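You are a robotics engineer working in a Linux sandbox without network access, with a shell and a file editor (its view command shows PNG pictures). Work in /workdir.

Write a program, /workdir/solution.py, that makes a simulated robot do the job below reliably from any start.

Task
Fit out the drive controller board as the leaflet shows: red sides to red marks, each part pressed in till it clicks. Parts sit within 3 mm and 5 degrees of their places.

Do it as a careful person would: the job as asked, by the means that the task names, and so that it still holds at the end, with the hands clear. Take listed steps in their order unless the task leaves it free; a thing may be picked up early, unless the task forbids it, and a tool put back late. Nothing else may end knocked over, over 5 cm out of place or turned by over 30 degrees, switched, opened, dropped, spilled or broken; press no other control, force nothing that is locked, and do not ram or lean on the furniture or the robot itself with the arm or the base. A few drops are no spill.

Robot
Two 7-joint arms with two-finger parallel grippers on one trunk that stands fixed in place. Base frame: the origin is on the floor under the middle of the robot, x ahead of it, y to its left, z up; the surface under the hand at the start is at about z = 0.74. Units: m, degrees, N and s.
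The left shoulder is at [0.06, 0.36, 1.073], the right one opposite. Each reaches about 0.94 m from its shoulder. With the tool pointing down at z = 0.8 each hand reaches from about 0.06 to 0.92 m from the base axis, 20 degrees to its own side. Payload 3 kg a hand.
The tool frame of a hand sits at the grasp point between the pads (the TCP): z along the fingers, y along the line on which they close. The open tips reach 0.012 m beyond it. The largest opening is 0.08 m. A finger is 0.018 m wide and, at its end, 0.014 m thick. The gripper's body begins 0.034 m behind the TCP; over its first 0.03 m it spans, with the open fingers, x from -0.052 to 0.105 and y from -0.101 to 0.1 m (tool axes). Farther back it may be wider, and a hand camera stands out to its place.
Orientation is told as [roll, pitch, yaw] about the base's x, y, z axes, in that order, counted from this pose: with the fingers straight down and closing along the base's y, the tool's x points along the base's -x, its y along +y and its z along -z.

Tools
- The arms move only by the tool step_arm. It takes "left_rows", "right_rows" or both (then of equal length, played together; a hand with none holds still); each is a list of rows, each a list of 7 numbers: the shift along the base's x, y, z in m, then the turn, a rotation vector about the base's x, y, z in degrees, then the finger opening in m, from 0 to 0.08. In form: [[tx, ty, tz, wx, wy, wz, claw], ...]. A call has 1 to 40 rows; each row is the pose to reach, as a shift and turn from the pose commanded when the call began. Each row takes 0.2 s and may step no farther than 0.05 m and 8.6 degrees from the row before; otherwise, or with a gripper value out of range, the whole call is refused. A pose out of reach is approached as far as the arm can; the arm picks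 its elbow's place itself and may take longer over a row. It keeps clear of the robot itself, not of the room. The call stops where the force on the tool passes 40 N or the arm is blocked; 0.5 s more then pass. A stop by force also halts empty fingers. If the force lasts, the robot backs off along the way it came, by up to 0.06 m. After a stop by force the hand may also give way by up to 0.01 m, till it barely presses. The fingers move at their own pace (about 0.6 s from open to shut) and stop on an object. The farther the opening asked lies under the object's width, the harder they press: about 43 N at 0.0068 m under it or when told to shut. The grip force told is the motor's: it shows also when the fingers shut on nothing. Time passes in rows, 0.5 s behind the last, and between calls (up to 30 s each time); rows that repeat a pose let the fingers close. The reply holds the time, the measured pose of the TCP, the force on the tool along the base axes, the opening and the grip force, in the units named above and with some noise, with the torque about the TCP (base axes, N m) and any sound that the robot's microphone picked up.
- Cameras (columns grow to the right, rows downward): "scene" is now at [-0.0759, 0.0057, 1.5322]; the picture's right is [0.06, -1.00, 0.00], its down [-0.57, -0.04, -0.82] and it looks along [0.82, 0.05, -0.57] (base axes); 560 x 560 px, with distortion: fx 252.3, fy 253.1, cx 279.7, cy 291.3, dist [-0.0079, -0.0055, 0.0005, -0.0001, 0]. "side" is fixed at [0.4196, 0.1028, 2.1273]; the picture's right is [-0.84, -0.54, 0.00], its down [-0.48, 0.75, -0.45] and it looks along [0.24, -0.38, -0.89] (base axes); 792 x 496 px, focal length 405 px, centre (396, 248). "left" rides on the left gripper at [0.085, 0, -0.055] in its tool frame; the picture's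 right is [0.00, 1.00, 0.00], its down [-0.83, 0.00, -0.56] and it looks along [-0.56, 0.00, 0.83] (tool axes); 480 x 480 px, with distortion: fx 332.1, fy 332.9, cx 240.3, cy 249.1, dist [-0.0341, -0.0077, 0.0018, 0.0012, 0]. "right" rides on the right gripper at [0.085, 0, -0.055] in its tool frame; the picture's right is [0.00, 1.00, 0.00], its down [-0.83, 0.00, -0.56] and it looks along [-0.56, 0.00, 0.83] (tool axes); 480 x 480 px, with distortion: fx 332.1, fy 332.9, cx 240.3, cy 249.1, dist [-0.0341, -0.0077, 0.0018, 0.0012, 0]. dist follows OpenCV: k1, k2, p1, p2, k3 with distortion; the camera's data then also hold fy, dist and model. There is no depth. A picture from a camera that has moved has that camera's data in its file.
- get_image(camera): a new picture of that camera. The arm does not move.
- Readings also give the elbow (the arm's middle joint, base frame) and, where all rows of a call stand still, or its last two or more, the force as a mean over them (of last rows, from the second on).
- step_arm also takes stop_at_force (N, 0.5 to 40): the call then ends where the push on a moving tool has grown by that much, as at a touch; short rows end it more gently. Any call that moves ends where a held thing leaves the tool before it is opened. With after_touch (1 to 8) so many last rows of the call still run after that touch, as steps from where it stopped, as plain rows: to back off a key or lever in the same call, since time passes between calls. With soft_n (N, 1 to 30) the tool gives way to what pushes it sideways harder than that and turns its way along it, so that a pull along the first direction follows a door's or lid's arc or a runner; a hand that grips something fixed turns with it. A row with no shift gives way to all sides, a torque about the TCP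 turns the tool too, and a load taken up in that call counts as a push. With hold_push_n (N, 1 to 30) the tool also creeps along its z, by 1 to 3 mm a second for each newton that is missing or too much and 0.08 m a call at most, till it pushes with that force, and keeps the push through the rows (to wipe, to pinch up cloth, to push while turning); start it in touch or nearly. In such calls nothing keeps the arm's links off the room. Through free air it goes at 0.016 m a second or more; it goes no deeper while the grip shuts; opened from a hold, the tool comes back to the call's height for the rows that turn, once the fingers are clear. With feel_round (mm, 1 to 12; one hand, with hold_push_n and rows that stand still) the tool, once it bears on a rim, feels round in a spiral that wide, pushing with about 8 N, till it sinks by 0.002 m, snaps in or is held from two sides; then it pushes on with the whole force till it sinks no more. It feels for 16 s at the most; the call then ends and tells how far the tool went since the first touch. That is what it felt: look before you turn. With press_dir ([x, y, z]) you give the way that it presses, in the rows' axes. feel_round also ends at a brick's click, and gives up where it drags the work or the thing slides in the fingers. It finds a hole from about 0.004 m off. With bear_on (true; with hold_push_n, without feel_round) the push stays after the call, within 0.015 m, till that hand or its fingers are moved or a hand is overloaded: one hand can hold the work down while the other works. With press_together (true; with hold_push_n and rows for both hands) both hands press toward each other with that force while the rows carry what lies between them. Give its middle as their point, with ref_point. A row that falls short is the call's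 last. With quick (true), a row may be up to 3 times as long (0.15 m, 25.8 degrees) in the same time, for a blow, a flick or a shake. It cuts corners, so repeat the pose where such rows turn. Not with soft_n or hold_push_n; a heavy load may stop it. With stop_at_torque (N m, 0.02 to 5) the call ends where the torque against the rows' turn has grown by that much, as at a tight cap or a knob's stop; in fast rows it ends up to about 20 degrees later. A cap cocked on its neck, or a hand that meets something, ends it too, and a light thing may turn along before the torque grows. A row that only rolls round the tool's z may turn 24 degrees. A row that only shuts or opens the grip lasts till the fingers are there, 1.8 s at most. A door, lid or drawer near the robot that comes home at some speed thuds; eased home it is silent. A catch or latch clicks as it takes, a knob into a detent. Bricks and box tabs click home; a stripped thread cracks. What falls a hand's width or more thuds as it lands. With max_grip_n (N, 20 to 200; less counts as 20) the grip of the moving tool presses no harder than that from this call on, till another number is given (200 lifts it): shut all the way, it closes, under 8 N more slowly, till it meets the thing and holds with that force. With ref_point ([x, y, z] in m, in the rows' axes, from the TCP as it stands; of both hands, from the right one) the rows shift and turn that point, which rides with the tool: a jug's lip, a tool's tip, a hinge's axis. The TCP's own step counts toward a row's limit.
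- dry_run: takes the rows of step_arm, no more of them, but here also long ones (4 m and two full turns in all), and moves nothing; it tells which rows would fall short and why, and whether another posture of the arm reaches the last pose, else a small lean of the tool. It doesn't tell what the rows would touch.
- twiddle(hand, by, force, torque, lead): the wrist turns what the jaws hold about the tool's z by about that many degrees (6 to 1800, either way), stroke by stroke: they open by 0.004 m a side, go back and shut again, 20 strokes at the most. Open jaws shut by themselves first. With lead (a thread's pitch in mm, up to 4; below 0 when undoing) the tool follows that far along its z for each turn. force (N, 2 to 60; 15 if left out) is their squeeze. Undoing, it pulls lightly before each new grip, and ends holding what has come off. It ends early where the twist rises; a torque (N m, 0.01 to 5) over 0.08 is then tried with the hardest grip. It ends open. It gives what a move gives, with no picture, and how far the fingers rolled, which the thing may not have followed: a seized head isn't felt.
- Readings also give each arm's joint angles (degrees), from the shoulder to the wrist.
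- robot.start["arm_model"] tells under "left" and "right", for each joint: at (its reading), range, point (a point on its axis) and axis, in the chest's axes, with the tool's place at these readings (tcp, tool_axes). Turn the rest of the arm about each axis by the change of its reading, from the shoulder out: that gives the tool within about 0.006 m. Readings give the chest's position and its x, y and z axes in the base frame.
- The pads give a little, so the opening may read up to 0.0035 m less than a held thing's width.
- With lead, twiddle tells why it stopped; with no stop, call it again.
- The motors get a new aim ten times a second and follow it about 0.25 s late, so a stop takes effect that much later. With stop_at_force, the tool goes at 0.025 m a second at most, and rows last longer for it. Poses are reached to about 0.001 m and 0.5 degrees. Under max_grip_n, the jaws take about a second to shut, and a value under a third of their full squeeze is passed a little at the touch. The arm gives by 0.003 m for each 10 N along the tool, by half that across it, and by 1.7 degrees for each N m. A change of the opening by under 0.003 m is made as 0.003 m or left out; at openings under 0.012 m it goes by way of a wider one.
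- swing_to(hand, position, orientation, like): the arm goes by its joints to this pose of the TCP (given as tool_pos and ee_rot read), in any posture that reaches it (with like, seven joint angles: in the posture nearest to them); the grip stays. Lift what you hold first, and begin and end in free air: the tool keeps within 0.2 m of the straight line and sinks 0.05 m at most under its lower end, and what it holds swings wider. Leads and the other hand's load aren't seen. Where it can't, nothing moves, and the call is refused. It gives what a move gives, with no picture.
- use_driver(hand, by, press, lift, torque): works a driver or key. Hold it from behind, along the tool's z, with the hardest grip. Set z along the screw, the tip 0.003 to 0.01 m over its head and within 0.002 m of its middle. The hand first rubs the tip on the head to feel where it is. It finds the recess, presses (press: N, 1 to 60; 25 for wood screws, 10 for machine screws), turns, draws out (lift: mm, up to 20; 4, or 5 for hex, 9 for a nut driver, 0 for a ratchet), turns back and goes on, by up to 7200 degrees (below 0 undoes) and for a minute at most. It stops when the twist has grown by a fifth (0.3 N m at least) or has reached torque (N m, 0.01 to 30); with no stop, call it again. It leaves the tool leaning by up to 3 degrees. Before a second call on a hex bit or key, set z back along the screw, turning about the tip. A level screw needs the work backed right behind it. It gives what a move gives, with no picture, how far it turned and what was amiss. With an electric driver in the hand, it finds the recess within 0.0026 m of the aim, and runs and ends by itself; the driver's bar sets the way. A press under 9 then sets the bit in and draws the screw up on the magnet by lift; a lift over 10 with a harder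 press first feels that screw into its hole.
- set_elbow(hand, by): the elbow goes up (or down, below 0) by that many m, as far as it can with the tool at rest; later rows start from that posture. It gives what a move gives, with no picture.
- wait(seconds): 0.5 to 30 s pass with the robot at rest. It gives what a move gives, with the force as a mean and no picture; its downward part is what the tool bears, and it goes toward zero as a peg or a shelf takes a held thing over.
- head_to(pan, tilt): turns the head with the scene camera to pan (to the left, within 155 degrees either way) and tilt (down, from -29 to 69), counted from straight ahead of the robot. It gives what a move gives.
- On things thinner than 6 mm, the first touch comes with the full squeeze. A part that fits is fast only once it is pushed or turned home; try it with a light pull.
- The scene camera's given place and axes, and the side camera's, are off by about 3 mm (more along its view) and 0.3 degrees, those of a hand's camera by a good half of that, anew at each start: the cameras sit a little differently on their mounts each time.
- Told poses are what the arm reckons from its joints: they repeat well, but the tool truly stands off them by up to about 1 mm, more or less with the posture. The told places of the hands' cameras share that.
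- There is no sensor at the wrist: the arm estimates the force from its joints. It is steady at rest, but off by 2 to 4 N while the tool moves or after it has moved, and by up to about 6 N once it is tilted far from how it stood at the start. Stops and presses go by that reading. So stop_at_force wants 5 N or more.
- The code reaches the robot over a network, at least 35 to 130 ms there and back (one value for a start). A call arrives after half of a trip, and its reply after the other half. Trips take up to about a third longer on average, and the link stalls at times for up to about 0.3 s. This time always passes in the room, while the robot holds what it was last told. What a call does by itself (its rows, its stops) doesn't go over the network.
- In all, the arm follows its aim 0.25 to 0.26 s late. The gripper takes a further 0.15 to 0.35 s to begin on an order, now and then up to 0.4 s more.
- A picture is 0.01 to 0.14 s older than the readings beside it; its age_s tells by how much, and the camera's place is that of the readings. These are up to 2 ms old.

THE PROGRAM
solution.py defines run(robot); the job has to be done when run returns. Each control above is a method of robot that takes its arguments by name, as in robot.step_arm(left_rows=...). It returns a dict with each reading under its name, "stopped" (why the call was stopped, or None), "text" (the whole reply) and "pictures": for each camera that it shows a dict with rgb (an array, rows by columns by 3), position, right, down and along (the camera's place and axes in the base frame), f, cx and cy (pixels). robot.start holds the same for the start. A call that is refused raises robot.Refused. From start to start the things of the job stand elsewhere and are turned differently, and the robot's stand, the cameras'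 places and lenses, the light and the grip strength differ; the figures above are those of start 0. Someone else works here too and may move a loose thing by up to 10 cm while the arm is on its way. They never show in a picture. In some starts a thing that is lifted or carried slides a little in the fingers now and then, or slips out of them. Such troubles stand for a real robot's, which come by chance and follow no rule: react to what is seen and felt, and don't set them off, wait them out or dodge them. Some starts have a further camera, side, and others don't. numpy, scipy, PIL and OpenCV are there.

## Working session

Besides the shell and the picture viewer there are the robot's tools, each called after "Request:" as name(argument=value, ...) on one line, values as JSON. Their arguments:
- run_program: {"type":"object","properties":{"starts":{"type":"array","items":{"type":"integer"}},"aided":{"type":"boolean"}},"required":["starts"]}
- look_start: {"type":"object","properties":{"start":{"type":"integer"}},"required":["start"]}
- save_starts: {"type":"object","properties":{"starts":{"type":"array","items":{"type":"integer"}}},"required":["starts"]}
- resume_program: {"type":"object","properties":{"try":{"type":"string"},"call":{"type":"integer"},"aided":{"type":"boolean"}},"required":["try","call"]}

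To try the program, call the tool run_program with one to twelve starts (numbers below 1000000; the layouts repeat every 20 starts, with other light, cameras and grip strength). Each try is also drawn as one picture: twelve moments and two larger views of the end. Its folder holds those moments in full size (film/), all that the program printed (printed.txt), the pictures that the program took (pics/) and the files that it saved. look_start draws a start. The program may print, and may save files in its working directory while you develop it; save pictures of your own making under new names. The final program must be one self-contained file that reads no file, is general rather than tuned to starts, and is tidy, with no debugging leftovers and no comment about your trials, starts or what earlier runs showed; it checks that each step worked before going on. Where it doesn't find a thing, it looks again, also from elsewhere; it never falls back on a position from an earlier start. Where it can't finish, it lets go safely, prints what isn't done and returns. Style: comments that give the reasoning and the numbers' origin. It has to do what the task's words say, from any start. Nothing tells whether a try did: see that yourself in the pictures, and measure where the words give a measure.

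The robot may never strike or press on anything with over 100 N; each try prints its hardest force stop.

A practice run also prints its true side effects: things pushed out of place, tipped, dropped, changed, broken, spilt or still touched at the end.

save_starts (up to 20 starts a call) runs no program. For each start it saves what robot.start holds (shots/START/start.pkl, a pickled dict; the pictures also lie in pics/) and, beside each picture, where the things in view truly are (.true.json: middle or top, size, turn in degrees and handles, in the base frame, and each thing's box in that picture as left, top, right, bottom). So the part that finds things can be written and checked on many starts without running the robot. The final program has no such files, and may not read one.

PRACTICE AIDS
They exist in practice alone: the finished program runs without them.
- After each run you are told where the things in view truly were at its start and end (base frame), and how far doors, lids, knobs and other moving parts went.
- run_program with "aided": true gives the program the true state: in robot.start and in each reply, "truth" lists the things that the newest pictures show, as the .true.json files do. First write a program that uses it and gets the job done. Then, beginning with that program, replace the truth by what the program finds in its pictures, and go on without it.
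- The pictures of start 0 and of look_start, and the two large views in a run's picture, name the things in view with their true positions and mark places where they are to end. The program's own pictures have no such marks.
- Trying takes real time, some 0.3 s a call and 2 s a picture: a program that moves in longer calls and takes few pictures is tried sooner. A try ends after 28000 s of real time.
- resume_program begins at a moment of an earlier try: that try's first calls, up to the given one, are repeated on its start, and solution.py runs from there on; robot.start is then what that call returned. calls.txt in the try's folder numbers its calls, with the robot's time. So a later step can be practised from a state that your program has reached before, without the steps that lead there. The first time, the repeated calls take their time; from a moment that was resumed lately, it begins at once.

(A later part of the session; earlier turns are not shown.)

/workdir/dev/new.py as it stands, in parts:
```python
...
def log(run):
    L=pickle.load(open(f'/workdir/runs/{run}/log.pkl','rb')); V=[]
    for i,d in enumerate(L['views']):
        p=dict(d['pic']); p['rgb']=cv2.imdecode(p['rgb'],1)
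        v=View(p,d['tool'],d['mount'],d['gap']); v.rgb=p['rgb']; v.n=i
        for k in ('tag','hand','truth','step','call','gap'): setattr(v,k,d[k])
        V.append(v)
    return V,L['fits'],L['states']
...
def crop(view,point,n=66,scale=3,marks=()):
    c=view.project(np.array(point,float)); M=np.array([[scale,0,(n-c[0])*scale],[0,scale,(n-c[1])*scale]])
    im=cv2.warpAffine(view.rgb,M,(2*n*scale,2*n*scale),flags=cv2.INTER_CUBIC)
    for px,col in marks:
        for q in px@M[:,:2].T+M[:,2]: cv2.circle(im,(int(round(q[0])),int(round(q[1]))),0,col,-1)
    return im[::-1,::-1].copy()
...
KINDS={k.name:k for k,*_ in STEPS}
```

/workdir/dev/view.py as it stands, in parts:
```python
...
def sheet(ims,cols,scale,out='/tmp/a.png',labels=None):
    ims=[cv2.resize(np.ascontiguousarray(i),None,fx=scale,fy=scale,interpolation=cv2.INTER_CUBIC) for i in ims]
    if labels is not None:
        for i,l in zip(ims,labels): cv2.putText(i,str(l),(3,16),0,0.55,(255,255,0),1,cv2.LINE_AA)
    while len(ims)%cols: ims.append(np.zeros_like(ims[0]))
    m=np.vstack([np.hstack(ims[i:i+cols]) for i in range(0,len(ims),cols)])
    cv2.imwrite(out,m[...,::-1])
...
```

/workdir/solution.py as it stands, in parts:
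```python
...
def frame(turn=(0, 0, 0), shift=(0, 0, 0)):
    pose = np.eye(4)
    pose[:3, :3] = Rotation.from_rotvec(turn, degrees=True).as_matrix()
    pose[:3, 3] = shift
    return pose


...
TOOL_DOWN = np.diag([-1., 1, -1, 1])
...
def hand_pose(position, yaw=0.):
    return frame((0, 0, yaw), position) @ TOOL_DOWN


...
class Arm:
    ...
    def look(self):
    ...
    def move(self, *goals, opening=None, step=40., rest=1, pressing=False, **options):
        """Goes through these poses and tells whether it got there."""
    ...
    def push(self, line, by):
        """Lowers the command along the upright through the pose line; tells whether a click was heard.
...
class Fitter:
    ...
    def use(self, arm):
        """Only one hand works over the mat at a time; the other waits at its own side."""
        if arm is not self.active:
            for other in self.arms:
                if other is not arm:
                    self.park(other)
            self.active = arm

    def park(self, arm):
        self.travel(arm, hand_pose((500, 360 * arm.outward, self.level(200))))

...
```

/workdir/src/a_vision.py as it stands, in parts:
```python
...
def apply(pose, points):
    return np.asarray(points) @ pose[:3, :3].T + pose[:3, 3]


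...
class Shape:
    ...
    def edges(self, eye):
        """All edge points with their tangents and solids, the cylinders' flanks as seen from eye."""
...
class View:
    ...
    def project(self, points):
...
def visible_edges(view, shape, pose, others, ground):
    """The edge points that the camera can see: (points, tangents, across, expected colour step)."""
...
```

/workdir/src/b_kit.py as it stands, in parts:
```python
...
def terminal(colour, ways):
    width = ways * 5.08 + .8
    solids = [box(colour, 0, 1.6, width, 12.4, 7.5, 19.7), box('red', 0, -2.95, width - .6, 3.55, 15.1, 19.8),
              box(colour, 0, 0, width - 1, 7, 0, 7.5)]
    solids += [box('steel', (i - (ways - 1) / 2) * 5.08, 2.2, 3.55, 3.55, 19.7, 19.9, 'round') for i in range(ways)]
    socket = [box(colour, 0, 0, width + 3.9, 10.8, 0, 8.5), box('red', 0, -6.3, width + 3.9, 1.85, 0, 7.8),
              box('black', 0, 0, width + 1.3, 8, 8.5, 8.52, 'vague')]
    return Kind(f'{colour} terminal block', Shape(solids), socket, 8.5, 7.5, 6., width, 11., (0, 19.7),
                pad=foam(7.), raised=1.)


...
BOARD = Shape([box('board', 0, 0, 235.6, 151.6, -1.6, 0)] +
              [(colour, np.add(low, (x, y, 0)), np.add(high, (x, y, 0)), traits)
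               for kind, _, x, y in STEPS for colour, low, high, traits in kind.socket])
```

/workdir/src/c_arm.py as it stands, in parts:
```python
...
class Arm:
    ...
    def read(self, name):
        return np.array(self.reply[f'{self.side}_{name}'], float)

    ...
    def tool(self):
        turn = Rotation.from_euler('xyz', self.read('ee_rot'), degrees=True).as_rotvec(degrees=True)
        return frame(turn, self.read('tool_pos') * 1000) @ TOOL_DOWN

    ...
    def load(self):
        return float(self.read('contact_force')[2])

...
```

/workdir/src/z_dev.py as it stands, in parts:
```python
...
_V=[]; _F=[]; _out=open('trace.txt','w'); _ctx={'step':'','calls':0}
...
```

```bash
cd /workdir && for s in 1 2 3 4; do echo "## $s"; grep "FIT.*measure" runs/008_start$s/trace.txt | grep -v BOARD | awk '{$1="";print}' | sed 's/measure<insert//; s/terminal block/term/' | cut -c1-100; done | awk '{print}' | head -130
```

```text
## 1
 orange term  [10] d [-0.07 0.01 -0. 0. 0.07 0.03] sup 0.59 at [ 0.47 -0. 23.15]
 green term  [15] d [-0.07 0.01 -0.01 -0.03 0.1 0.04] sup 0.56 at [ 0.09 0.03 22.22]
 green term  [19] d [ 0.01 0. -0.02 -0.06 0.04 0.02] sup 0.55 at [-0.19 0.06 22.52]
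 green term  [23] d [ 0.13 0.02 -0.01 -0.02 -0.01 0.01] sup 0.51 at [ 2.34 0.02 24.24]
 green term  [27] d [ 0.1 0.02 -0.01 0.02 0.01 0.02] sup 0.57 at [ 4.93 -0.02 24.48]
 driver  [31] d [-0.22 -0.01 0.01 -0.01 0.13 0.05] sup 0.94 at [-0.02 0.01 22.45]
 driver  [32] d [-0.19 -0.01 0.01 0.06 0.08 0.04] sup 0.93 at [-0.1 -0.04 22.41]
 driver  [36] d [-0.25 -0.02 0.03 0.1 0.18 0.06] sup 0.95 at [ 0.53 -0.1 22.49]
 driver  [40] d [-0.22 -0.02 0.03 0.08 0.15 0.06] sup 0.96 at [ 0.71 -0.08 22.78]
 driver  [44] d [-0.04 -0.02 0.02 0.03 -0.03 0.02] sup 0.96 at [ 1.64 -0.03 23.11]
 red fuse  [48] d [-0.03 -0. -0. -0.02 0.02 0.01] sup 0.25 at [ 1.04 0.02 22.31]
 blue fuse  [52] d [-0.02 0. -0. 0. 0.02 0.01] sup 0.15 at [-0.44 -0. 22.05]
 yellow fuse  [56] d [-0.06 0.01 0.01 0.04 0.05 0.01] sup 0.25 at [-0.09 -0.04 22.02]
 radio  [60] d [ 0.03 -0.19 0.14 -0.06 0.24 0.1 ] sup 0.98 at [ 0.12 0.06 15.91]
 processor  [64] d [-0.32 0.08 -0.1 -0.12 -0.16 -0.03] sup 0.95 at [ 0.46 -0.68 15.77]
 display  [68] d [ 0.14 0.03 -0.04 -0.09 0.06 0. ] sup 0.87 at [ 0.54 0.09 15.36]
 gyro  [72] d [-0.02 0.06 -0.04 0.02 -0.04 0.02] sup 0.93 at [-0.07 -0.02 15.98]
 relay  [76] d [-0.06 0. -0. 0.04 -0.01 -0. ] sup 0.56 at [ 0.34 -0.04 30.13]
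 relay  [80] d [-0.06 0.04 -0.01 0.05 -0.01 0. ] sup 0.49 at [ 0.04 -0.05 29.88]
 knob  [84] d [ 0.05 0. -0. 0.03 0.14 0.05] sup 0.66 at [-0.37 -0.03 15.87]
## 2
 orange term  [10] d [-0.08 0.01 -0. -0.01 0.18 0.06] sup 0.71 at [ 0.12 0.01 23.21]
 green term  [15] d [-0.1 -0.02 0.01 -0.02 0.09 0.04] sup 0.45 at [-0.01 0.02 22.82]
 green term  [19] d [-0.2 -0.02 0.01 -0.03 0.16 0.07] sup 0.41 at [ 1.11 0.03 23.25]
 green term  [23] d [-0.1 -0.03 0.01 -0.03 0.11 0.06] sup 0.45 at [ 2.02 0.03 23.41]
 green term  [27] d [-0.27 -0. 0. 0.01 0.19 0.1 ] sup 0.25 at [ 3.32 -0.01 24.35]
 driver  [31] d [-0.12 0. -0.01 -0.03 0.09 0.03] sup 0.88 at [-0.18 0.03 22.13]
 driver  [35] d [-0.19 -0. -0. -0. 0.15 0.05] sup 0.78 at [-0.02 0. 22.2 ]
 driver  [39] d [ 0.01 0. -0.01 -0.02 -0.05 -0.01] sup 0.80 at [-0.72 0.02 22.49]
 driver  [43] d [-0.18 0.01 -0.04 -0.16 0.17 0.05] sup 0.83 at [ 0.9 0.16 23.11]
 red fuse  [47] d [ 0.05 -0.01 -0.01 -0.04 -0.04 -0.01] sup 0.20 at [ 1.04 0.04 21.76]
 red fuse  [48] d [ 0.01 0.01 0.01 0.03 -0.01 -0. ] sup 0.25 at [ 1.06 0.01 21.76]
 red fuse  [49] d [ 0. 0. 0. 0. -0. -0.] sup 0.25 at [ 1.06 0. 21.76]
 red fuse  [50] d [-0.01 0. 0.01 0.03 0.01 0. ] sup 0.25 at [ 1.05 -0.03 21.76]
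 blue fuse  [54] d [ 0.06 -0. -0. -0.01 -0.03 -0.01] sup 0.45 at [ 0.52 0.01 21.77]
 yellow fuse  [58] d [-0.05 0.01 0.01 0.04 0.04 0.01] sup 0.35 at [ 0.43 -0.04 22.68]
 radio  [69] d [ 0.07 -0.13 0.15 0.08 0.24 0.1 ] sup 0.86 at [-0.01 -0.08 15.14]
 processor  [73] d [-0.3 -0.19 0.15 -0.04 -0.04 0.01] sup 0.90 at [-0.03 -0.76 16.11]
 display  [77] d [-0.1 0.1 -0.09 -0.06 0.08 0.02] sup 0.75 at [ 0.07 0.06 15. ]
 gyro  [81] d [-0.18 0.1 -0.09 -0.09 0.19 0.08] sup 0.94 at [ 0.33 0.09 16.36]
 relay  [85] d [ 0.04 -0.02 -0.02 -0.05 -0.09 -0.01] sup 0.51 at [ 0.88 0.05 30.15]
 relay  [89] d [-0.03 -0.01 -0.02 -0.05 -0.06 0. ] sup 0.55 at [ 0.76 0.05 29.98]
 knob  [93] d [ 0.01 -0.01 -0. -0.02 0.13 0.04] sup 0.64 at [ 0.1 0.02 16.1 ]
## 3
 orange term  [10] d [-0.02 0. -0. 0.01 0.08 0.02] sup 0.26 at [-0.37 -0.01 23.1 ]
 green term  [15] d [ 0.11 -0.03 0.01 -0.06 -0.03 0. ] sup 0.44 at [ 1.8 0.06 24.76]
 green term  [19] d [ 0.21 -0.04 0.01 -0.05 -0.09 -0.02] sup 0.50 at [ 1.12 0.05 24.5 ]
 green term  [25] d [-0.03 -0.03 0. -0.09 0.05 0.03] sup 0.45 at [ 0.05 0.09 23.18]
 green term  [26] d [-0.01 0. -0. -0.01 -0.04 -0.01] sup 0.18 at [ 0.08 0.1 23.19]
 green term  [27] d [-0.04 0.01 -0. 0.01 0.04 0.02] sup 0.11 at [ 0.04 0.09 23.18]
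 green term  [28] d [ 0.01 -0. 0. -0.01 0. 0. ] sup 0.07 at [ 0.04 0.1 23.18]
 green term  [29] d [ 0.02 0.01 -0. 0.01 -0.01 -0. ] sup 0.06 at [ 0.05 0.09 23.18]
 green term  [30] d [ 0.07 0.01 -0. 0. -0.07 -0.03] sup 0.09 at [ 0.12 0.08 23.21]
 green term  [36] d [-0. -0. -0. -0.01 -0. -0. ] sup 0.01 at [ 1.07 0.01 23.02]
 green term  [42] d [ 0.38 -0.02 0. -0.05 -0.2 -0.1 ] sup 0.51 at [ 2.73 0.05 24.37]
 green term  [43] d [ 0.18 -0.02 0. -0.05 -0.07 -0.03] sup 0.53 at [ 2.81 0.1 24.38]
 green term  [44] d [ 0.07 -0. -0. -0.01 0.01 0.02] sup 0.52 at [ 2.79 0.11 24.37]
 green term  [45] d [ 0.07 -0.01 -0. -0.02 0.01 0.01] sup 0.55 at [ 2.78 0.13 24.35]
 driver  [49] d [-0.05 0. -0.02 -0.12 0.04 0.02] sup 0.93 at [-0.73 0.12 22.39]
 driver  [53] d [ 0.04 -0.01 -0.01 -0.1 -0.03 -0. ] sup 0.92 at [-0.77 0.1 22.34]
 driver  [57] d [-0.02 -0.01 -0.01 -0.12 -0.03 0. ] sup 0.84 at [-0.47 0.12 22.39]
 driver  [61] d [-0.12 -0.01 -0.01 -0.09 0.08 0.03] sup 0.96 at [ 0.55 0.09 23.07]
 red fuse  [65] d [-0.03 0. -0. -0. 0.02 0.01] sup 0.15 at [-0.55 0. 22.06]
 blue fuse  [69] d [-0.07 -0. 0. -0. 0.08 0.02] sup 0.20 at [-0.93 0. 21.81]
 yellow fuse  [73] d [ 0.01 0. -0. 0. -0.01 -0. ] sup 0.15 at [-0.71 -0. 21.64]
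 radio  [77] d [ 0.14 0.12 -0.14 -0.18 0.22 0.08] sup 0.88 at [-0.77 0.18 14.82]
 processor  [81] d [-0.31 0.02 -0.06 -0.29 0.08 -0. ] sup 0.94 at [-0.31 -0.51 14.74]
 display  [85] d [ 0.08 0.07 -0.08 -0.15 0.03 0.01] sup 0.77 at [-1.48 0.15 15.41]
 gyro  [89] d [-0.15 0.03 -0.03 -0.02 0.09 0.05] sup 0.94 at [-0.95 0.02 15.66]
 relay  [93] d [-0.35 -0.03 -0. -0.06 0.22 0.08] sup 0.54 at [-1.11 0.06 29.96]
 relay  [97] d [-0.07 -0.01 -0.01 -0.01 -0.02 0.01] sup 0.55 at [-0.37 0.01 29.75]
 knob  [107] d [ 0.09 0. -0. 0. 0.06 0.03] sup 0.64 at [ 0.2 -0. 16.12]
## 4
 orange term  [10] d [ 0.22 -0.03 0.01 -0.09 -0.17 -0.06] sup 0.27 at [ 0.31 0.09 23.17]
 green term  [15] d [ 0.12 -0.02 -0. -0.08 -0.02 0.01] sup 0.53 at [ 1.04 0.08 23.94]
 green term  [19] d [ 0.09 -0.05 0.01 -0.11 -0.02 0.01] sup 0.61 at [ 1.09 0.11 23.91]
 green term  [23] d [-0.03 -0.01 -0. -0.07 0.11 0.07] sup 0.52 at [ 2.8 0.07 24.07]
 driver  [39] d [ 0.03 -0.01 -0.02 -0.18 -0.01 0. ] sup 0.95 at [ 0.22 0.18 22.83]
 driver  [43] d [-0.08 0.01 -0.05 -0.36 0.08 0.03] sup 0.97 at [-0.18 0.36 23.03]
 driver  [44] d [-0.04 0.01 -0. 0. -0.01 0.01] sup 0.97 at [-0.18 0.35 23.02]
 driver  [48] d [ 0.04 -0.01 -0.02 -0.17 -0.03 -0. ] sup 0.93 at [-0.53 0.17 23.17]
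 driver  [52] d [ 0.08 -0.02 -0.01 -0.23 -0.02 -0.02] sup 0.98 at [ 2.27 0.23 24.54]
 red fuse  [57] d [-0.02 -0. -0.01 -0.03 0.01 0. ] sup 0.10 at [ 0.26 0.03 21.74]
 red fuse  [58] d [-0.02 -0. -0. -0.02 0.02 0. ] sup 0.10 at [ 0.25 0.06 21.74]
 red fuse  [59] d [-0.02 -0. -0. -0.01 0.02 0.01] sup 0.10 at [ 0.23 0.07 21.73]
 red fuse  [60] d [-0. -0. -0. -0. 0. -0.] sup 0.10 at [ 0.23 0.07 21.73]
 red fuse  [61] d [-0. -0. -0. -0.02 0. 0. ] sup 0.10 at [ 0.23 0.09 21.73]
 blue fuse  [65] d [ 0.04 0. 0. 0. -0.04 -0.01] sup 0.20 at [ 0.15 -0. 21.85]
 yellow fuse  [69] d [ 0.01 -0. -0. -0.01 -0.01 -0. ] sup 0.25 at [ 0.74 0.01 21.69]
 yellow fuse  [70] d [-0.01 -0. -0. -0.02 0.01 0. ] sup 0.25 at [ 0.73 0.03 21.68]
 yellow fuse  [71] d [ 0. -0. -0. -0.03 -0. 0. ] sup 0.25 at [ 0.73 0.06 21.68]
 yellow fuse  [72] d [-0. -0. -0. -0.02 0. 0. ] sup 0.25 at [ 0.72 0.08 21.68]
 radio  [76] d [ 0.33 -0. -0.04 -0.16 -0.02 -0.02] sup 0.96 at [-0.48 0.16 16.07]
 processor  [80] d [-0.24 0.08 -0.11 -0.3 -0.06 -0.02] sup 0.94 at [-0.29 -0.5 15.87]
 display  [84] d [ 0.04 0.15 -0.17 -0.23 0.04 0.02] sup 0.87 at [-0.56 0.23 16.2 ]
 gyro  [88] d [-0.12 -0.02 -0.01 -0.18 0.09 0.04] sup 0.91 at [ 1.04 0.18 15.99]
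 relay  [92] d [-0.06 -0.11 0. -0.19 0.03 0.02] sup 0.22 at [ 0.65 0.19 30.56]
 relay  [93] d [-0.05 -0.05 0. -0.08 0.04 0.01] sup 0.18 at [ 0.61 0.27 30.54]
 relay  [97] d [-0.06 -0.1 -0. -0.18 0.03 0.02] sup 0.48 at [ 0.55 0.18 29.34]
 knob  [101] d [-0.09 -0.05 0. -0.2 0.29 0.12] sup 0.61 at [ 0.34 0.2 15.81]
```

```bash
cd /workdir && awk '/===== 10 A/,/===== 15 A/' runs/008_start4/trace.txt | cut -c1-150 | head -64
```

```text
===== 10 A #244
  #245 t392 l travel<park pos [500.1 360.4 968.2] d [0.1  0.4  0.35] [0.0, -0.1, -0.1] F [-0.2, 0.5, -0.7] gap 80.0  
  #246 t394 r travel<look_at pos [ 696.7 -279.2  897.1] d [ 0.11  0.24 -0.75] [0.0, 0.1, -0.2] F [-1.5, 0.1, 0.2] gap 79.8  
  #247 look 54 look_at<survey
  SURVEY 4s 57
  SIGHT red fuse [   0.      0.     90.    830.46 -223.69  752.85]
  #248 t397 r travel<pick pos [ 829.9 -223.1  829.1] d [-0.56  0.59 -0.75] [0.1, 0.2, -0.1] F [-0.5, -0.4, 0.2] gap 49.9  
  #249 look 55 pick<do
  MATCH red fuse pick<do 0.84 [   0.      0.    -86.    829.76 -222.99  752.85]
  FIT red fuse pick<do [55] d [-0.03  0.   -2.84  0.11  0.08  0.01] sup 1.00 at [ 829.84 -223.09  752.86]
  #250 t398 r pick<do pos [ 830.1 -222.9  800.6] d [ 0.26  0.19 -0.26] [0.1, 0.0, 0.9] F [-1.2, -0.3, -0.6] gap 12.8  
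  #251 t400 r pick<do pos [ 830.2 -223.2  774.6] d [ 0.36 -0.11 -0.26] [0.1, 0.1, 0.9] F [0.4, -0.8, 0.6] gap 12.8  
  #252 look 56 pick<do
  FIT red fuse pick<do [55, 56] d [-0.04  0.   -2.07  0.29  0.11  0.01] sup 0.60 at [ 829.89 -223.27  752.86]
  #253 t402 r grip<pick pos [ 830.2 -223.3  774.6] d [ 0.36 -0.21 -0.26] [0.1, 0.1, 0.9] F [0.3, -0.7, 0.5] gap 4.1  
  #254 t403 r pick<do pos [ 829.7 -222.9  789. ] d [-0.14  0.19  0.14] [0.1, 0.0, 0.8] F [-0.2, -0.5, 0.3] gap 4.1  
  #255 t406 r travel<insert pos [ 723.2 -127.1  833.7] d [ 0.71 -0.42 -0.01] [0.1, 0.1, 0.8] F [0.1, 0.7, 0.9] gap 4.1  
  #256 t409 r insert<do pos [ 722.  -126.3  803.6] d [-0.48  0.44  0.19] [0.0, 0.1, 0.8] F [-0.3, -0.7, 1.6] gap 4.1  
  #257 look 57 measure<insert
  MATCH BOARD measure<insert 0.48 [ -0.1   -0.08 -89.19 697.3  -65.17 767.85]
  FIT BOARD measure<insert [57] d [-0.01  0.07 -0.26  0.12 -0.48  0.  ] sup 0.74 at [696.83 -65.29 767.85]
  FIT red fuse measure<insert [57] d [-0.02 -0.   -0.01 -0.03  0.01  0.  ] sup 0.10 at [ 0.26  0.03 21.74]
  #258 t411 r land<insert pos [ 721.3 -126.4  799.9] d [-0.41  0.67  0.07] [0.0, 0.1, 0.3] F [-0.9, 0.0, 0.3] gap 4.1  
  #259 t413 r land<insert pos [ 721.8 -126.7  799.8] d [-0.2   0.85  0.03] [0.0, 0.1, 0.3] F [-0.6, -0.3, -0.5] gap 4.1  
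  #260 t415 r land<insert pos [ 721.9 -127.4  800. ] d [-0.06  0.3   0.22] [0.0, 0.0, 0.8] F [-0.4, 0.4, 0.3] gap 4.1  
  #261 t416 r land<insert pos [ 721.8 -127.5  799.7] d [-0.1   0.1  -0.03] [0.0, 0.0, 0.8] F [-0.5, 0.0, 0.6] gap 4.1  
  #262 t418 r land<insert pos [ 721.7 -127.5  800. ] d [-0.18  0.    0.24] [0.0, 0.0, 0.8] F [-1.6, -0.2, -0.1] gap 4.1  
  #263 t420 r land<insert pos [ 721.8 -127.3  799.7] d [-0.08  0.12 -0.03] [0.0, 0.0, 0.3] F [0.0, -0.3, -0.1] gap 4.1  
  #264 t422 r push<insert pos [ 722.1 -126.9  797. ] d [0.22 0.52 4.77] [0.0, 0.0, 0.3] F [-4.3, -2.0, 9.7] gap 4.1  
  #265 t423 r push<insert pos [ 722.  -126.9  797. ] d [1.52 1.02 8.77] [0.1, -0.5, 0.3] F [-2.2, -2.4, 15.3] gap 4.1  
  #266 t425 r push<insert pos [ 721.9 -126.9  796.9] d [ 2.06  1.24 12.67] [0.2, -0.6, 0.3] F [-5.5, -2.1, 22.7] gap 4.1  
  #267 t427 r push<insert pos [ 721.8 -126.9  796.8] d [ 2.59  1.46 16.57] [0.2, -0.9, 0.3] F [-6.0, -2.7, 29.3] gap 4.1  
  #268 t428 r push<insert pos [ 721.7 -126.8  796.7] d [ 3.11  1.78 20.47] [0.2, -1.0, 0.3] F [-9.8, -4.3, 36.6] gap 4.1  
  #269 t430 r relax<insert pos [ 721.7 -126.8  796.6] d [ 0.   0.  -0.1] [0.1, -0.9, 0.2] F [0.7, -2.8, 0.7] gap 4.1  
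  #270 t432 r insert<do pos [ 721.5 -126.9  802.8] d [-0.21  0.17 -0.53] [0.0, 0.0, 0.3] F [0.0, 0.2, -0.3] gap 4.1  
  #271 look 58 measure<insert
  MATCH BOARD measure<insert 0.50 [ -0.05  -0.02 -89.45 696.83 -65.29 767.85]
  FIT BOARD measure<insert [58] d [ 0.    0.06  0.09 -0.09  0.19  0.13] sup 0.74 at [697.02 -65.2  767.97]
  FIT red fuse measure<insert [58] d [-0.02 -0.   -0.   -0.02  0.02  0.  ] sup 0.10 at [ 0.25  0.06 21.74]
  #272 t434 r land<insert pos [ 721.9 -126.8  799.3] d [-0.08  0.2  -0.58] [0.0, -0.1, 0.3] F [-0.7, 1.0, -0.1] gap 4.1  
  #273 t436 r push<insert pos [ 722.3 -127.   796.8] d [ 0.32 -0.    4.42] [0.0, -0.1, 0.3] F [-5.7, -1.3, 10.7] gap 4.1  
  #274 t437 r push<insert pos [ 722.2 -127.   796.7] d [1.57 0.47 8.32] [0.0, -0.4, 0.2] F [-6.5, -2.3, 17.3] gap 4.1  
  #275 t439 r push<insert pos [ 722.1 -127.   796.6] d [ 2.1   0.69 12.22] [0.0, -0.7, 0.2] F [-7.2, -3.4, 23.8] gap 4.1  
  #276 t441 r push<insert pos [ 722.  -127.   796.5] d [ 2.62  0.91 16.12] [0.1, -1.0, 0.3] F [-6.2, -2.2, 28.2] gap 4.1  
  #277 t442 r push<insert pos [ 721.9 -127.   796.4] d [ 3.15  1.13 20.02] [0.1, -1.1, 0.2] F [-10.0, -3.7, 35.5] gap 4.1  
  #278 t444 r relax<insert pos [ 721.9 -127.   796.4] d [0. 0. 0.] [0.1, -0.9, 0.2] F [-1.2, -0.6, 2.9] gap 4.1  
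  #279 t446 r insert<do pos [ 722.  -126.9  803.3] d [ 0.02  0.1  -0.08] [0.1, -0.1, 0.2] F [-0.4, 0.5, 0.4] gap 4.1  
  #280 look 59 measure<insert
  MATCH BOARD measure<insert 0.50 [  0.     0.03 -89.36 697.02 -65.2  767.97]
  FIT BOARD measure<insert [59] d [ 0.02  0.05 -0.05 -0.13  0.4  -0.01] sup 0.74 at [697.42 -65.07 767.96]
  FIT red fuse measure<insert [59] d [-0.02 -0.   -0.   -0.01  0.02  0.01] sup 0.10 at [ 0.23  0.07 21.73]
  #281 t448 r land<insert pos [ 723.2 -126.9  799.9] d [0.21 0.02 0.08] [0.1, -0.1, 0.3] F [-0.4, -0.2, 0.8] gap 4.1  
  #282 t450 r push<insert pos [ 723.1 -126.8  797.5] d [0.11 0.12 5.18] [0.1, -0.2, 0.2] F [-5.7, -2.2, 10.4] gap 4.1  
  #283 t451 r push<insert pos [ 723.  -126.8  797.5] d [1.48 0.64 9.18] [0.1, -0.5, 0.2] F [-6.9, -3.1, 17.1] gap 4.1  
  #284 t453 r push<insert pos [ 722.9 -126.7  797.4] d [ 2.02  0.96 13.08] [0.1, -0.7, 0.2] F [-7.6, -4.4, 23.7] gap 4.1  
  #285 t454 r push<insert pos [ 722.8 -126.8  797.2] d [ 2.55  1.08 16.88] [0.2, -1.0, 0.2] F [-7.6, -3.3, 30.0] gap 4.1  
  #286 t456 r push<insert pos [ 722.4 -126.7  796.5] d [ 2.76  1.4  20.18] [0.2, -1.1, 0.2] F [-12.2, -5.0, 36.2] gap 4.1  
  #287 t458 r relax<insert pos [ 722.3 -126.7  796.3] d [-0.1  0.  -0.2] [0.0, -0.9, 0.2] F [-1.0, -3.7, 2.3] gap 4.1  
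  #288 t459 r insert<do pos [ 722.4 -126.   803.5] d [0.11 0.93 0.18] [0.0, -0.1, 0.2] F [0.0, -1.2, 0.4] gap 4.1  
  #289 look 60 measure<insert
  MATCH BOARD measure<insert 0.49 [  0.06   0.05 -89.4  697.42 -65.07 767.96]
  FIT BOARD measure<insert [60] d [ 0.01 -0.    0.07 -0.08  0.34  0.13] sup 0.76 at [697.76 -64.98 768.09]
  FIT red fuse measure<insert [60] d [-0. -0. -0. -0.  0. -0.] sup 0.10 at [ 0.23  0.07 21.73]
  #290 t462 r land<insert pos [ 722.3 -126.   799.6] d [ 0.3   0.82 -0.35] [0.0, -0.1, 0.2] F [-1.1, -0.6, 1.3] gap 4.1  
```

```bash
cd /workdir && cat > /tmp/t.py <<'EOF'
exec(open('/workdir/dev/new.py').read())
ims=[];lab=[]
for run,ids in (('008_start4',(57,59,65,69)),('008_start2',(47,54)),('008_start3',(65,73))):
    V,F,S=log(run)
    for i in ids:
        f=[f for f in F if f['views']==[i] and f['in_hand']][0]; b=[f for f in F if f['views']==[i] and f['name']=='BOARD'][0]
        v=V[i]; k=KINDS[f['name']]; P=v.tool@f['pose']
        e=visible_edges(v,BOARD,b['pose'],[(k.shape,P)],'mat')[0]
        pts=k.shape.edges(apply(inv(P),v.eye))[0]
        ims.append(crop(v,apply(P,(0,-9,0)),40,4,[(v.project(apply(b['pose'],e)),(0,255,255))])); lab.append(f'{run} {i}')
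sheet(ims,4,1,labels=lab)
EOF
python /tmp/t.py
```

```text
(no output)
```

View /tmp/a.png

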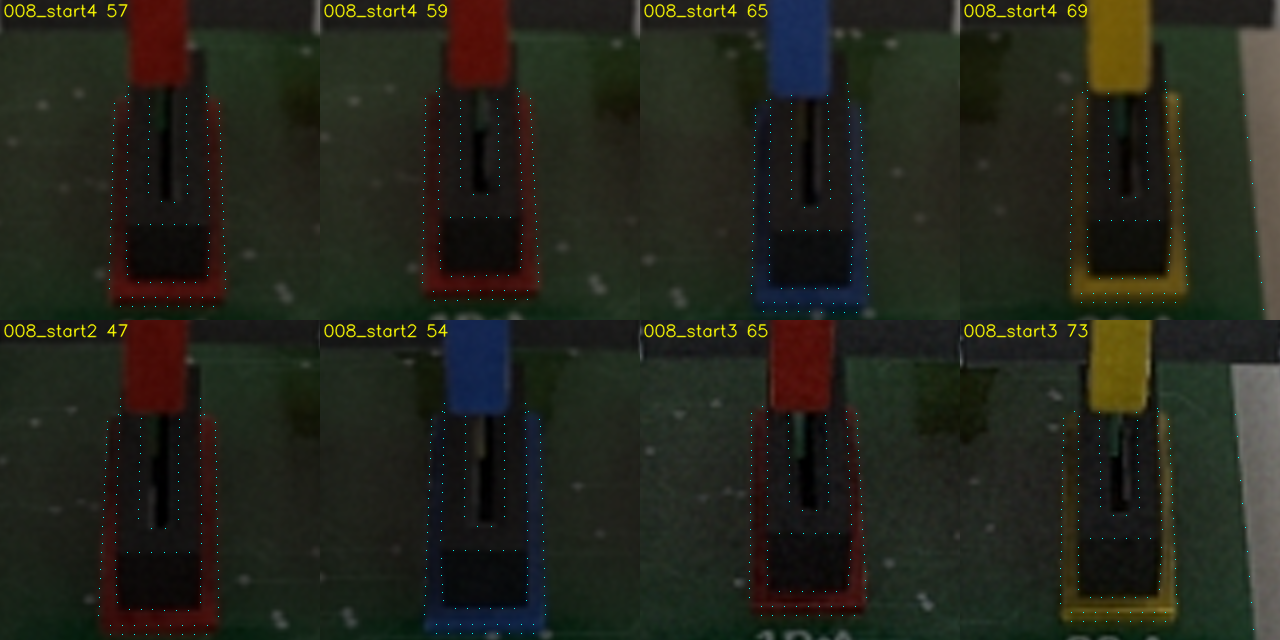

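```bash
cd /workdir && cat > /tmp/t.py <<'EOF'
exec(open('/workdir/dev/new.py').read())
V,F,S=log('008_start4')
ims=[V[i].rgb[::-1,::-1] for i in (27,35,36)]
V,F,S=log('008_start2')
ims+=[V[i].rgb[::-1,::-1] for i in (60,61,62)]
print([(v.n,v.tag,v.step) for v in V[58:70]])
for i in range(59,68):
    print(i,[(t['centre'],t['yaw']) for t in V[i].truth if 'radio' in t['name']])
sheet(ims,3,1)
EOF
python /tmp/t.py; awk '/===== RADIO/,/===== PROC/' runs/008_start2/trace.txt | cut -c1-170 | head -36
```

```text
[(58, 'measure<insert', '20 A'), (59, 'look_at<inspect', '20 A'), (60, 'pick<do', 'RADIO'), (61, 'pick<do', 'RADIO'), (62, 'run<run', 'RADIO'), (63, 'look_at<run', 'RADIO'), (64, 'look_at<find_board', 'RADIO'), (65, 'look_at<survey', 'RADIO'), (66, 'look_at<survey', 'RADIO'), (67, 'pick<do', 'RADIO'), (68, 'pick<do', 'RADIO'), (69, 'measure<insert', 'RADIO')]
59 [([0.702, 0.125, 0.758], -90.0)]
60 [([0.702, 0.125, 0.758], -90.0)]
61 [([0.774, 0.15, 0.758], -98.0)]
62 [([0.774, 0.15, 0.758], -98.0)]
63 [([0.774, 0.15, 0.758], -98.0)]
64 [([0.774, 0.15, 0.758], -98.0)]
65 [([0.774, 0.15, 0.758], -98.0)]
66 [([0.774, 0.15, 0.758], -98.0)]
67 [([0.774, 0.15, 0.758], -98.0)]
===== RADIO #320
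  SIGHT radio [ -0.    -0.   -90.   701.52 123.43 751.31]
  #321 t503 r travel<park pos [ 500.3 -359.9  968. ] d [ 0.3   0.1  -0.31] [0.0, -0.3, -0.2] F [0.3, 0.9, -0.1] gap 79.8  
  #322 t506 l travel<pick pos [701.1 124.2 821.5] d [-0.42  0.77 -0.81] [0.3, 0.2, 0.0] F [-0.9, -0.6, 1.0] gap 57.9  
  #323 look 60 pick<do
  MATCH radio pick<do 0.88 [ -0.    -0.   -90.   702.92 123.43 751.31]
  FIT radio pick<do [60] d [ 0.    0.    0.04 -0.16 -0.47  0.03] sup 0.81 at [702.45 123.59 751.34]
  #324 t508 l pick<do pos [702.3 124.8 792.8] d [-0.15  1.21 -0.54] [0.3, 0.2, 0.0] F [-0.6, -0.1, 0.7] gap 41.9  
  #325 t510 l pick<do pos [702.5 124.4 766.6] d [ 0.05  0.81 -0.74] [0.2, 0.2, 0.0] F [-0.6, 0.6, 1.5] gap 41.9  
  #326 look 61 pick<do
  FIT radio pick<do [60, 61] d [ 0.    0.    0.04 -0.16 -0.47  0.03] sup 0.37 at [702.45 123.59 751.34]
  #327 t512 l grip<pick pos [702.6 124.3 766.8] d [ 0.15  0.71 -0.54] [0.2, 0.2, 0.0] F [-0.5, 0.5, 1.6] gap 0.0  
  #328 t513 l grip<pick pos [702.6 124.3 766.8] d [ 0.15  0.71 -0.54] [0.2, 0.2, 0.0] F [-0.5, 0.6, 1.7] gap 41.4  
  #329 look 62 run<run
  #330 t514 l run<run pos [702.2 124.7 806.7] d [-0.25  1.11 -0.64] [0.3, 0.1, 0.0] F [-0.7, 0.0, -0.2] gap 41.4  
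  #331 t516 l travel<look_at pos [648.3 124.3 897.9] d [-0.4   0.71 -0.41] [0.3, 0.1, -0.1] F [0.1, 0.2, -1.3] gap 79.5  
  #332 look 63 look_at<run
  #333 t518 l travel<look_at pos [550.4 -38.9 998.1] d [-0.85  1.1  -0.21] [0.4, 0.0, -0.1] F [-0.3, 0.6, -1.7] gap 79.5  
  #334 look 64 look_at<find_board
  MATCH BOARD find_board<run 0.72 [  0.     0.   -88.   694.   -57.5  768.31]
  MATCH BOARD find_board<run 0.75 [  0.     0.   -90.   694.   -55.5  768.31]
  FIT BOARD find_board<run [64] d [ 0.26  0.18 -0.23  0.73 -1.35  0.19] sup 0.80 at [692.65 -56.23 768.51]
===== RADIO #334
  #335 t524 l travel<park pos [499.2 361.3 968.1] d [-0.8   1.3  -0.41] [0.4, 0.1, -0.1] F [0.4, -1.0, -0.2] gap 79.5  
  #336 t526 r travel<look_at pos [ 578.1 -270.5  898.7] d [0.07 0.49 0.19] [-0.1, -0.1, -0.1] F [0.6, 1.1, -0.4] gap 79.8  
  #337 look 65 look_at<survey
  SURVEY 5s 50
  #338 t531 r travel<park pos [ 500.6 -360.1  968.8] d [ 0.6  -0.1   0.29] [0.0, -0.2, -0.2] F [1.0, 0.4, -0.5] gap 79.8  
  #339 t533 l travel<look_at pos [579.5 159.6 898.1] d [-0.27  0.59 -0.41] [0.4, 0.2, -0.1] F [-0.9, 0.7, 0.0] gap 79.5  
  #340 look 66 look_at<survey
  SURVEY 5s 64
  SIGHT radio [  -0.     -0.   -100.    773.72  148.56  751.51]
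  #341 t539 l travel<pick pos [773.8 149.4 822.3] d [ 0.08  0.84 -0.21] [0.5, 0.3, -10.1] F [-0.8, -0.5, 0.4] gap 57.4  
  #342 look 67 pick<do
  MATCH radio pick<do 0.88 [ -0.    -0.   -96.   773.72 149.26 751.51]
  FIT radio pick<do [67] d [ 0.    0.   -1.4   0.01  0.18  0.03] sup 0.79 at [773.9  149.24 751.54]
```

View /tmp/a.png

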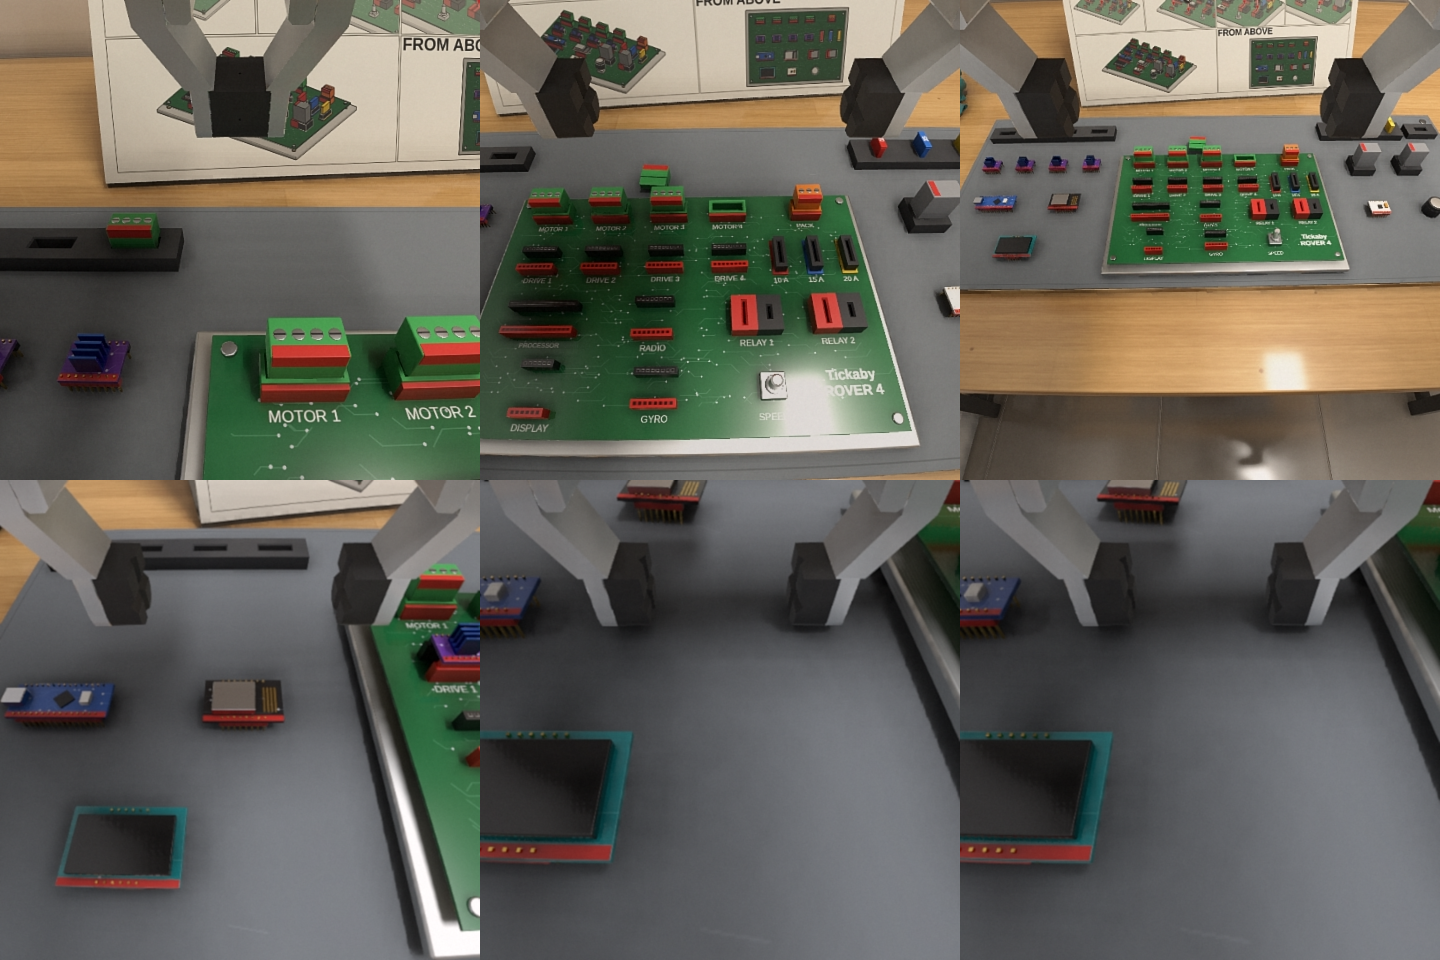

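```bash
cd /workdir && python - <<'EOF'
import pickle,numpy as np,json,glob
np.set_printoptions(suppress=True,precision=3,linewidth=200)
s=pickle.load(open('shots/0/start.pkl','rb'))
print(s.keys())
m=s['arm_model']['right']
for k,v in m.items(): print(k,v)
for i in range(20):
    s=pickle.load(open(f'shots/{i}/start.pkl','rb')); print(i,s['chest position'],list(s['pictures']),s['left_elbow'])
print(sorted({t['name'] for f in glob.glob('shots/*/pics/*.true.json') for t in (lambda d:d if isinstance(d,list) else d.get('things',[]))(json.load(open(f)))}))
EOF
```

```text
dict_keys(['stopped', 'text', 'time_s', 'left_tool_pos', 'left_ee_rot', 'left_contact_force', 'left_ft_torque', 'left_finger_gap', 'left_grip_force', 'left_joint angles', 'left_elbow', 'right_tool_pos', 'right_ee_rot', 'right_contact_force', 'right_ft_torque', 'right_finger_gap', 'right_grip_force', 'right_joint angles', 'right_elbow', 'chest position', 'chest axes', 'head pan, tilt', 'pictures', 'arm_model'])
at [9.75, -4.77, 5.19, 133.73, 0.52, 50.95, 14.54]
range [[-164.0, 164.0], [-99.0, 99.0], [-164.0, 164.0], [6.0, 174.0], [-164.0, 164.0], [-33.0, 179.0], [-209.0, 119.0]]
point [[0.06, -0.36, 0.0], [0.06, -0.36, 0.0], [0.0341, -0.3645, 0.3149], [0.1135, -0.3432, 0.3217], [0.4525, -0.2543, 0.1443], [0.4525, -0.2543, 0.1443], [0.5378, -0.2321, 0.0374]]
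axis [[0.0, 0.0, 1.0], [-0.1693, 0.9856, 0.0], [-0.082, -0.0141, 0.9965], [-0.2575, 0.9663, -0.0075], [0.7524, 0.1956, -0.629], [-0.2519, 0.9677, -0.0004], [0.0014, -0.0001, -1.0]]
slides [False, False, False, False, False, False, False]
tcp [0.5379, -0.2321, -0.0626]
tool_axes [[-1.0, -0.0008, -0.0014], [-0.0008, 1.0, -0.0001], [0.0014, -0.0001, -1.0]]
0 [0.0001, 0.0001, 1.073] ['scene', 'right', 'left', 'side'] [0.098, 0.34, 1.3972]
1 [0.0001, 0.0002, 1.073] ['scene', 'right', 'left', 'side'] [0.1822, 0.3322, 1.375]
2 [0.0, 0.0002, 1.0729] ['scene', 'right', 'left', 'side'] [0.222, 0.315, 1.3531]
3 [-0.0, -0.0001, 1.073] ['scene', 'right', 'left', 'side'] [0.1319, 0.331, 1.3898]
4 [0.0001, 0.0, 1.0729] ['scene', 'right', 'left', 'side'] [0.1901, 0.3159, 1.3688]
5 [0.0, -0.0001, 1.073] ['scene', 'right', 'left', 'side'] [0.0841, 0.3469, 1.3981]
6 [0.0001, -0.0, 1.073] ['scene', 'right', 'left', 'side'] [0.0691, 0.3469, 1.399]
7 [-0.0, -0.0, 1.073] ['scene', 'right', 'left', 'side'] [0.134, 0.3331, 1.39]
8 [0.0001, 0.0001, 1.0729] ['scene', 'right', 'left', 'side'] [0.182, 0.323, 1.374]
9 [0.0003, 0.0001, 1.0731] ['scene', 'right', 'left', 'side'] [0.172, 0.3238, 1.378]
10 [0.0001, 0.0001, 1.073] ['scene', 'right', 'left', 'side'] [0.168, 0.337, 1.38]
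11 [-0.0001, 0.0, 1.0731] ['scene', 'right', 'left', 'side'] [0.0871, 0.342, 1.398]
12 [0.0001, -0.0002, 1.0731] ['scene', 'right', 'left', 'side'] [0.127, 0.3432, 1.3919]
13 [0.0002, 0.0001, 1.073] ['scene', 'right', 'left', 'side'] [0.0759, 0.3451, 1.399]
14 [-0.0, 0.0002, 1.0732] ['scene', 'right', 'left', 'side'] [0.1679, 0.3449, 1.3809]
15 [0.0001, 0.0, 1.0729] ['scene', 'right', 'left', 'side'] [0.091, 0.342, 1.398]
16 [-0.0, -0.0001, 1.0732] ['scene', 'right', 'left', 'side'] [0.214, 0.3291, 1.36]
17 [-0.0, 0.0002, 1.0729] ['scene', 'right', 'left', 'side'] [0.1931, 0.3161, 1.3681]
18 [-0.0001, 0.0001, 1.073] ['scene', 'right', 'left', 'side'] [0.178, 0.3369, 1.3771]
19 [-0.0001, 0.0001, 1.073] ['scene', 'right', 'left', 'side'] [0.0842, 0.3458, 1.3979]
['black radio module', 'blue fuse', 'blue processor module', 'drive controller board', 'green terminal block', 'grey relay', 'orange terminal block', 'purple driver module', 'red fuse', 'teal display module', 'white gyro module', 'yellow fuse']
```

View /workdir/start0/pics/000_side.png

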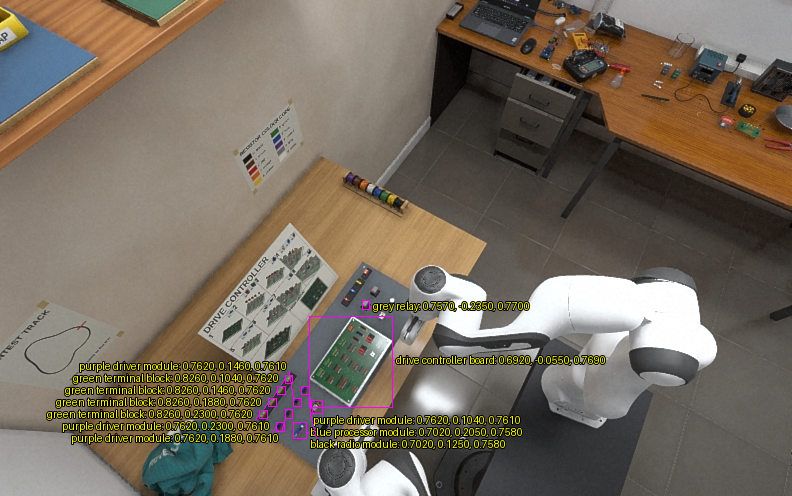

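```bash
cd /workdir && cat > mk.sh <<'EOF'
#!/bin/sh
# mk.sh [final | dev/exp.py]
cd /workdir; cat src/[a-y]_*.py > solution.py
[ "$1" = final ] || cat src/z_dev.py $1 >> solution.py
python -m py_compile solution.py
EOF
cat > dev/exp_tilt.py <<'EOF'
def _run(robot):
    f=Fitter(robot); R,L=f.arms
    f.board=frame((0,0,-90),(692,-55,768))
    f.use(R)
    # profile pictures: right hand horizontal? first vertical, seen from the left camera
    R.move(hand_pose((560,-130,900)),opening=20)
    for yaw,tilt,p in ((-90,45,(560,130,930)),):
        L.move(frame((0,0,yaw),p)@frame((0,-tilt,0))@TOOL_DOWN,opening=80); L.look()
        _V[-1]['other']=R.tool
        R.move(hand_pose((560,-130,900),0),opening=0); L.look(); _V[-1]['other']=R.tool
        R.move(hand_pose((560,-160,900),80),opening=20); L.look(); _V[-1]['other']=R.tool
    f.park(L)
    def touch(x,y,lean,gap=20):
        P=lambda z: frame((0,-lean,0),(x,y,z))@TOOL_DOWN
        R.move(P(860),opening=gap); R.move(P(830))
        ok=R.move(P(740),step=5,stop_at_force=6)
        R.push(R.aim,2)
        print('lean',lean,'gap',gap,'tcp',R.tool[:3,3],R.reply['right_ee_rot'],'F',R.reply['right_contact_force'],'T',R.reply['right_ft_torque'],R.reply['right_joint angles'])
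        R.look()
        R.move(P(860))
    touch(540,-250,0); touch(625,-280,0)
    for lean in (20,30,40): touch(630,-280,lean)
    for lean in (-30,-45,-55,-65,-75): touch(520,-280,lean)
    f.park(R)
EOF
./mk.sh dev/exp_tilt.py
```

```text
(no output)
```

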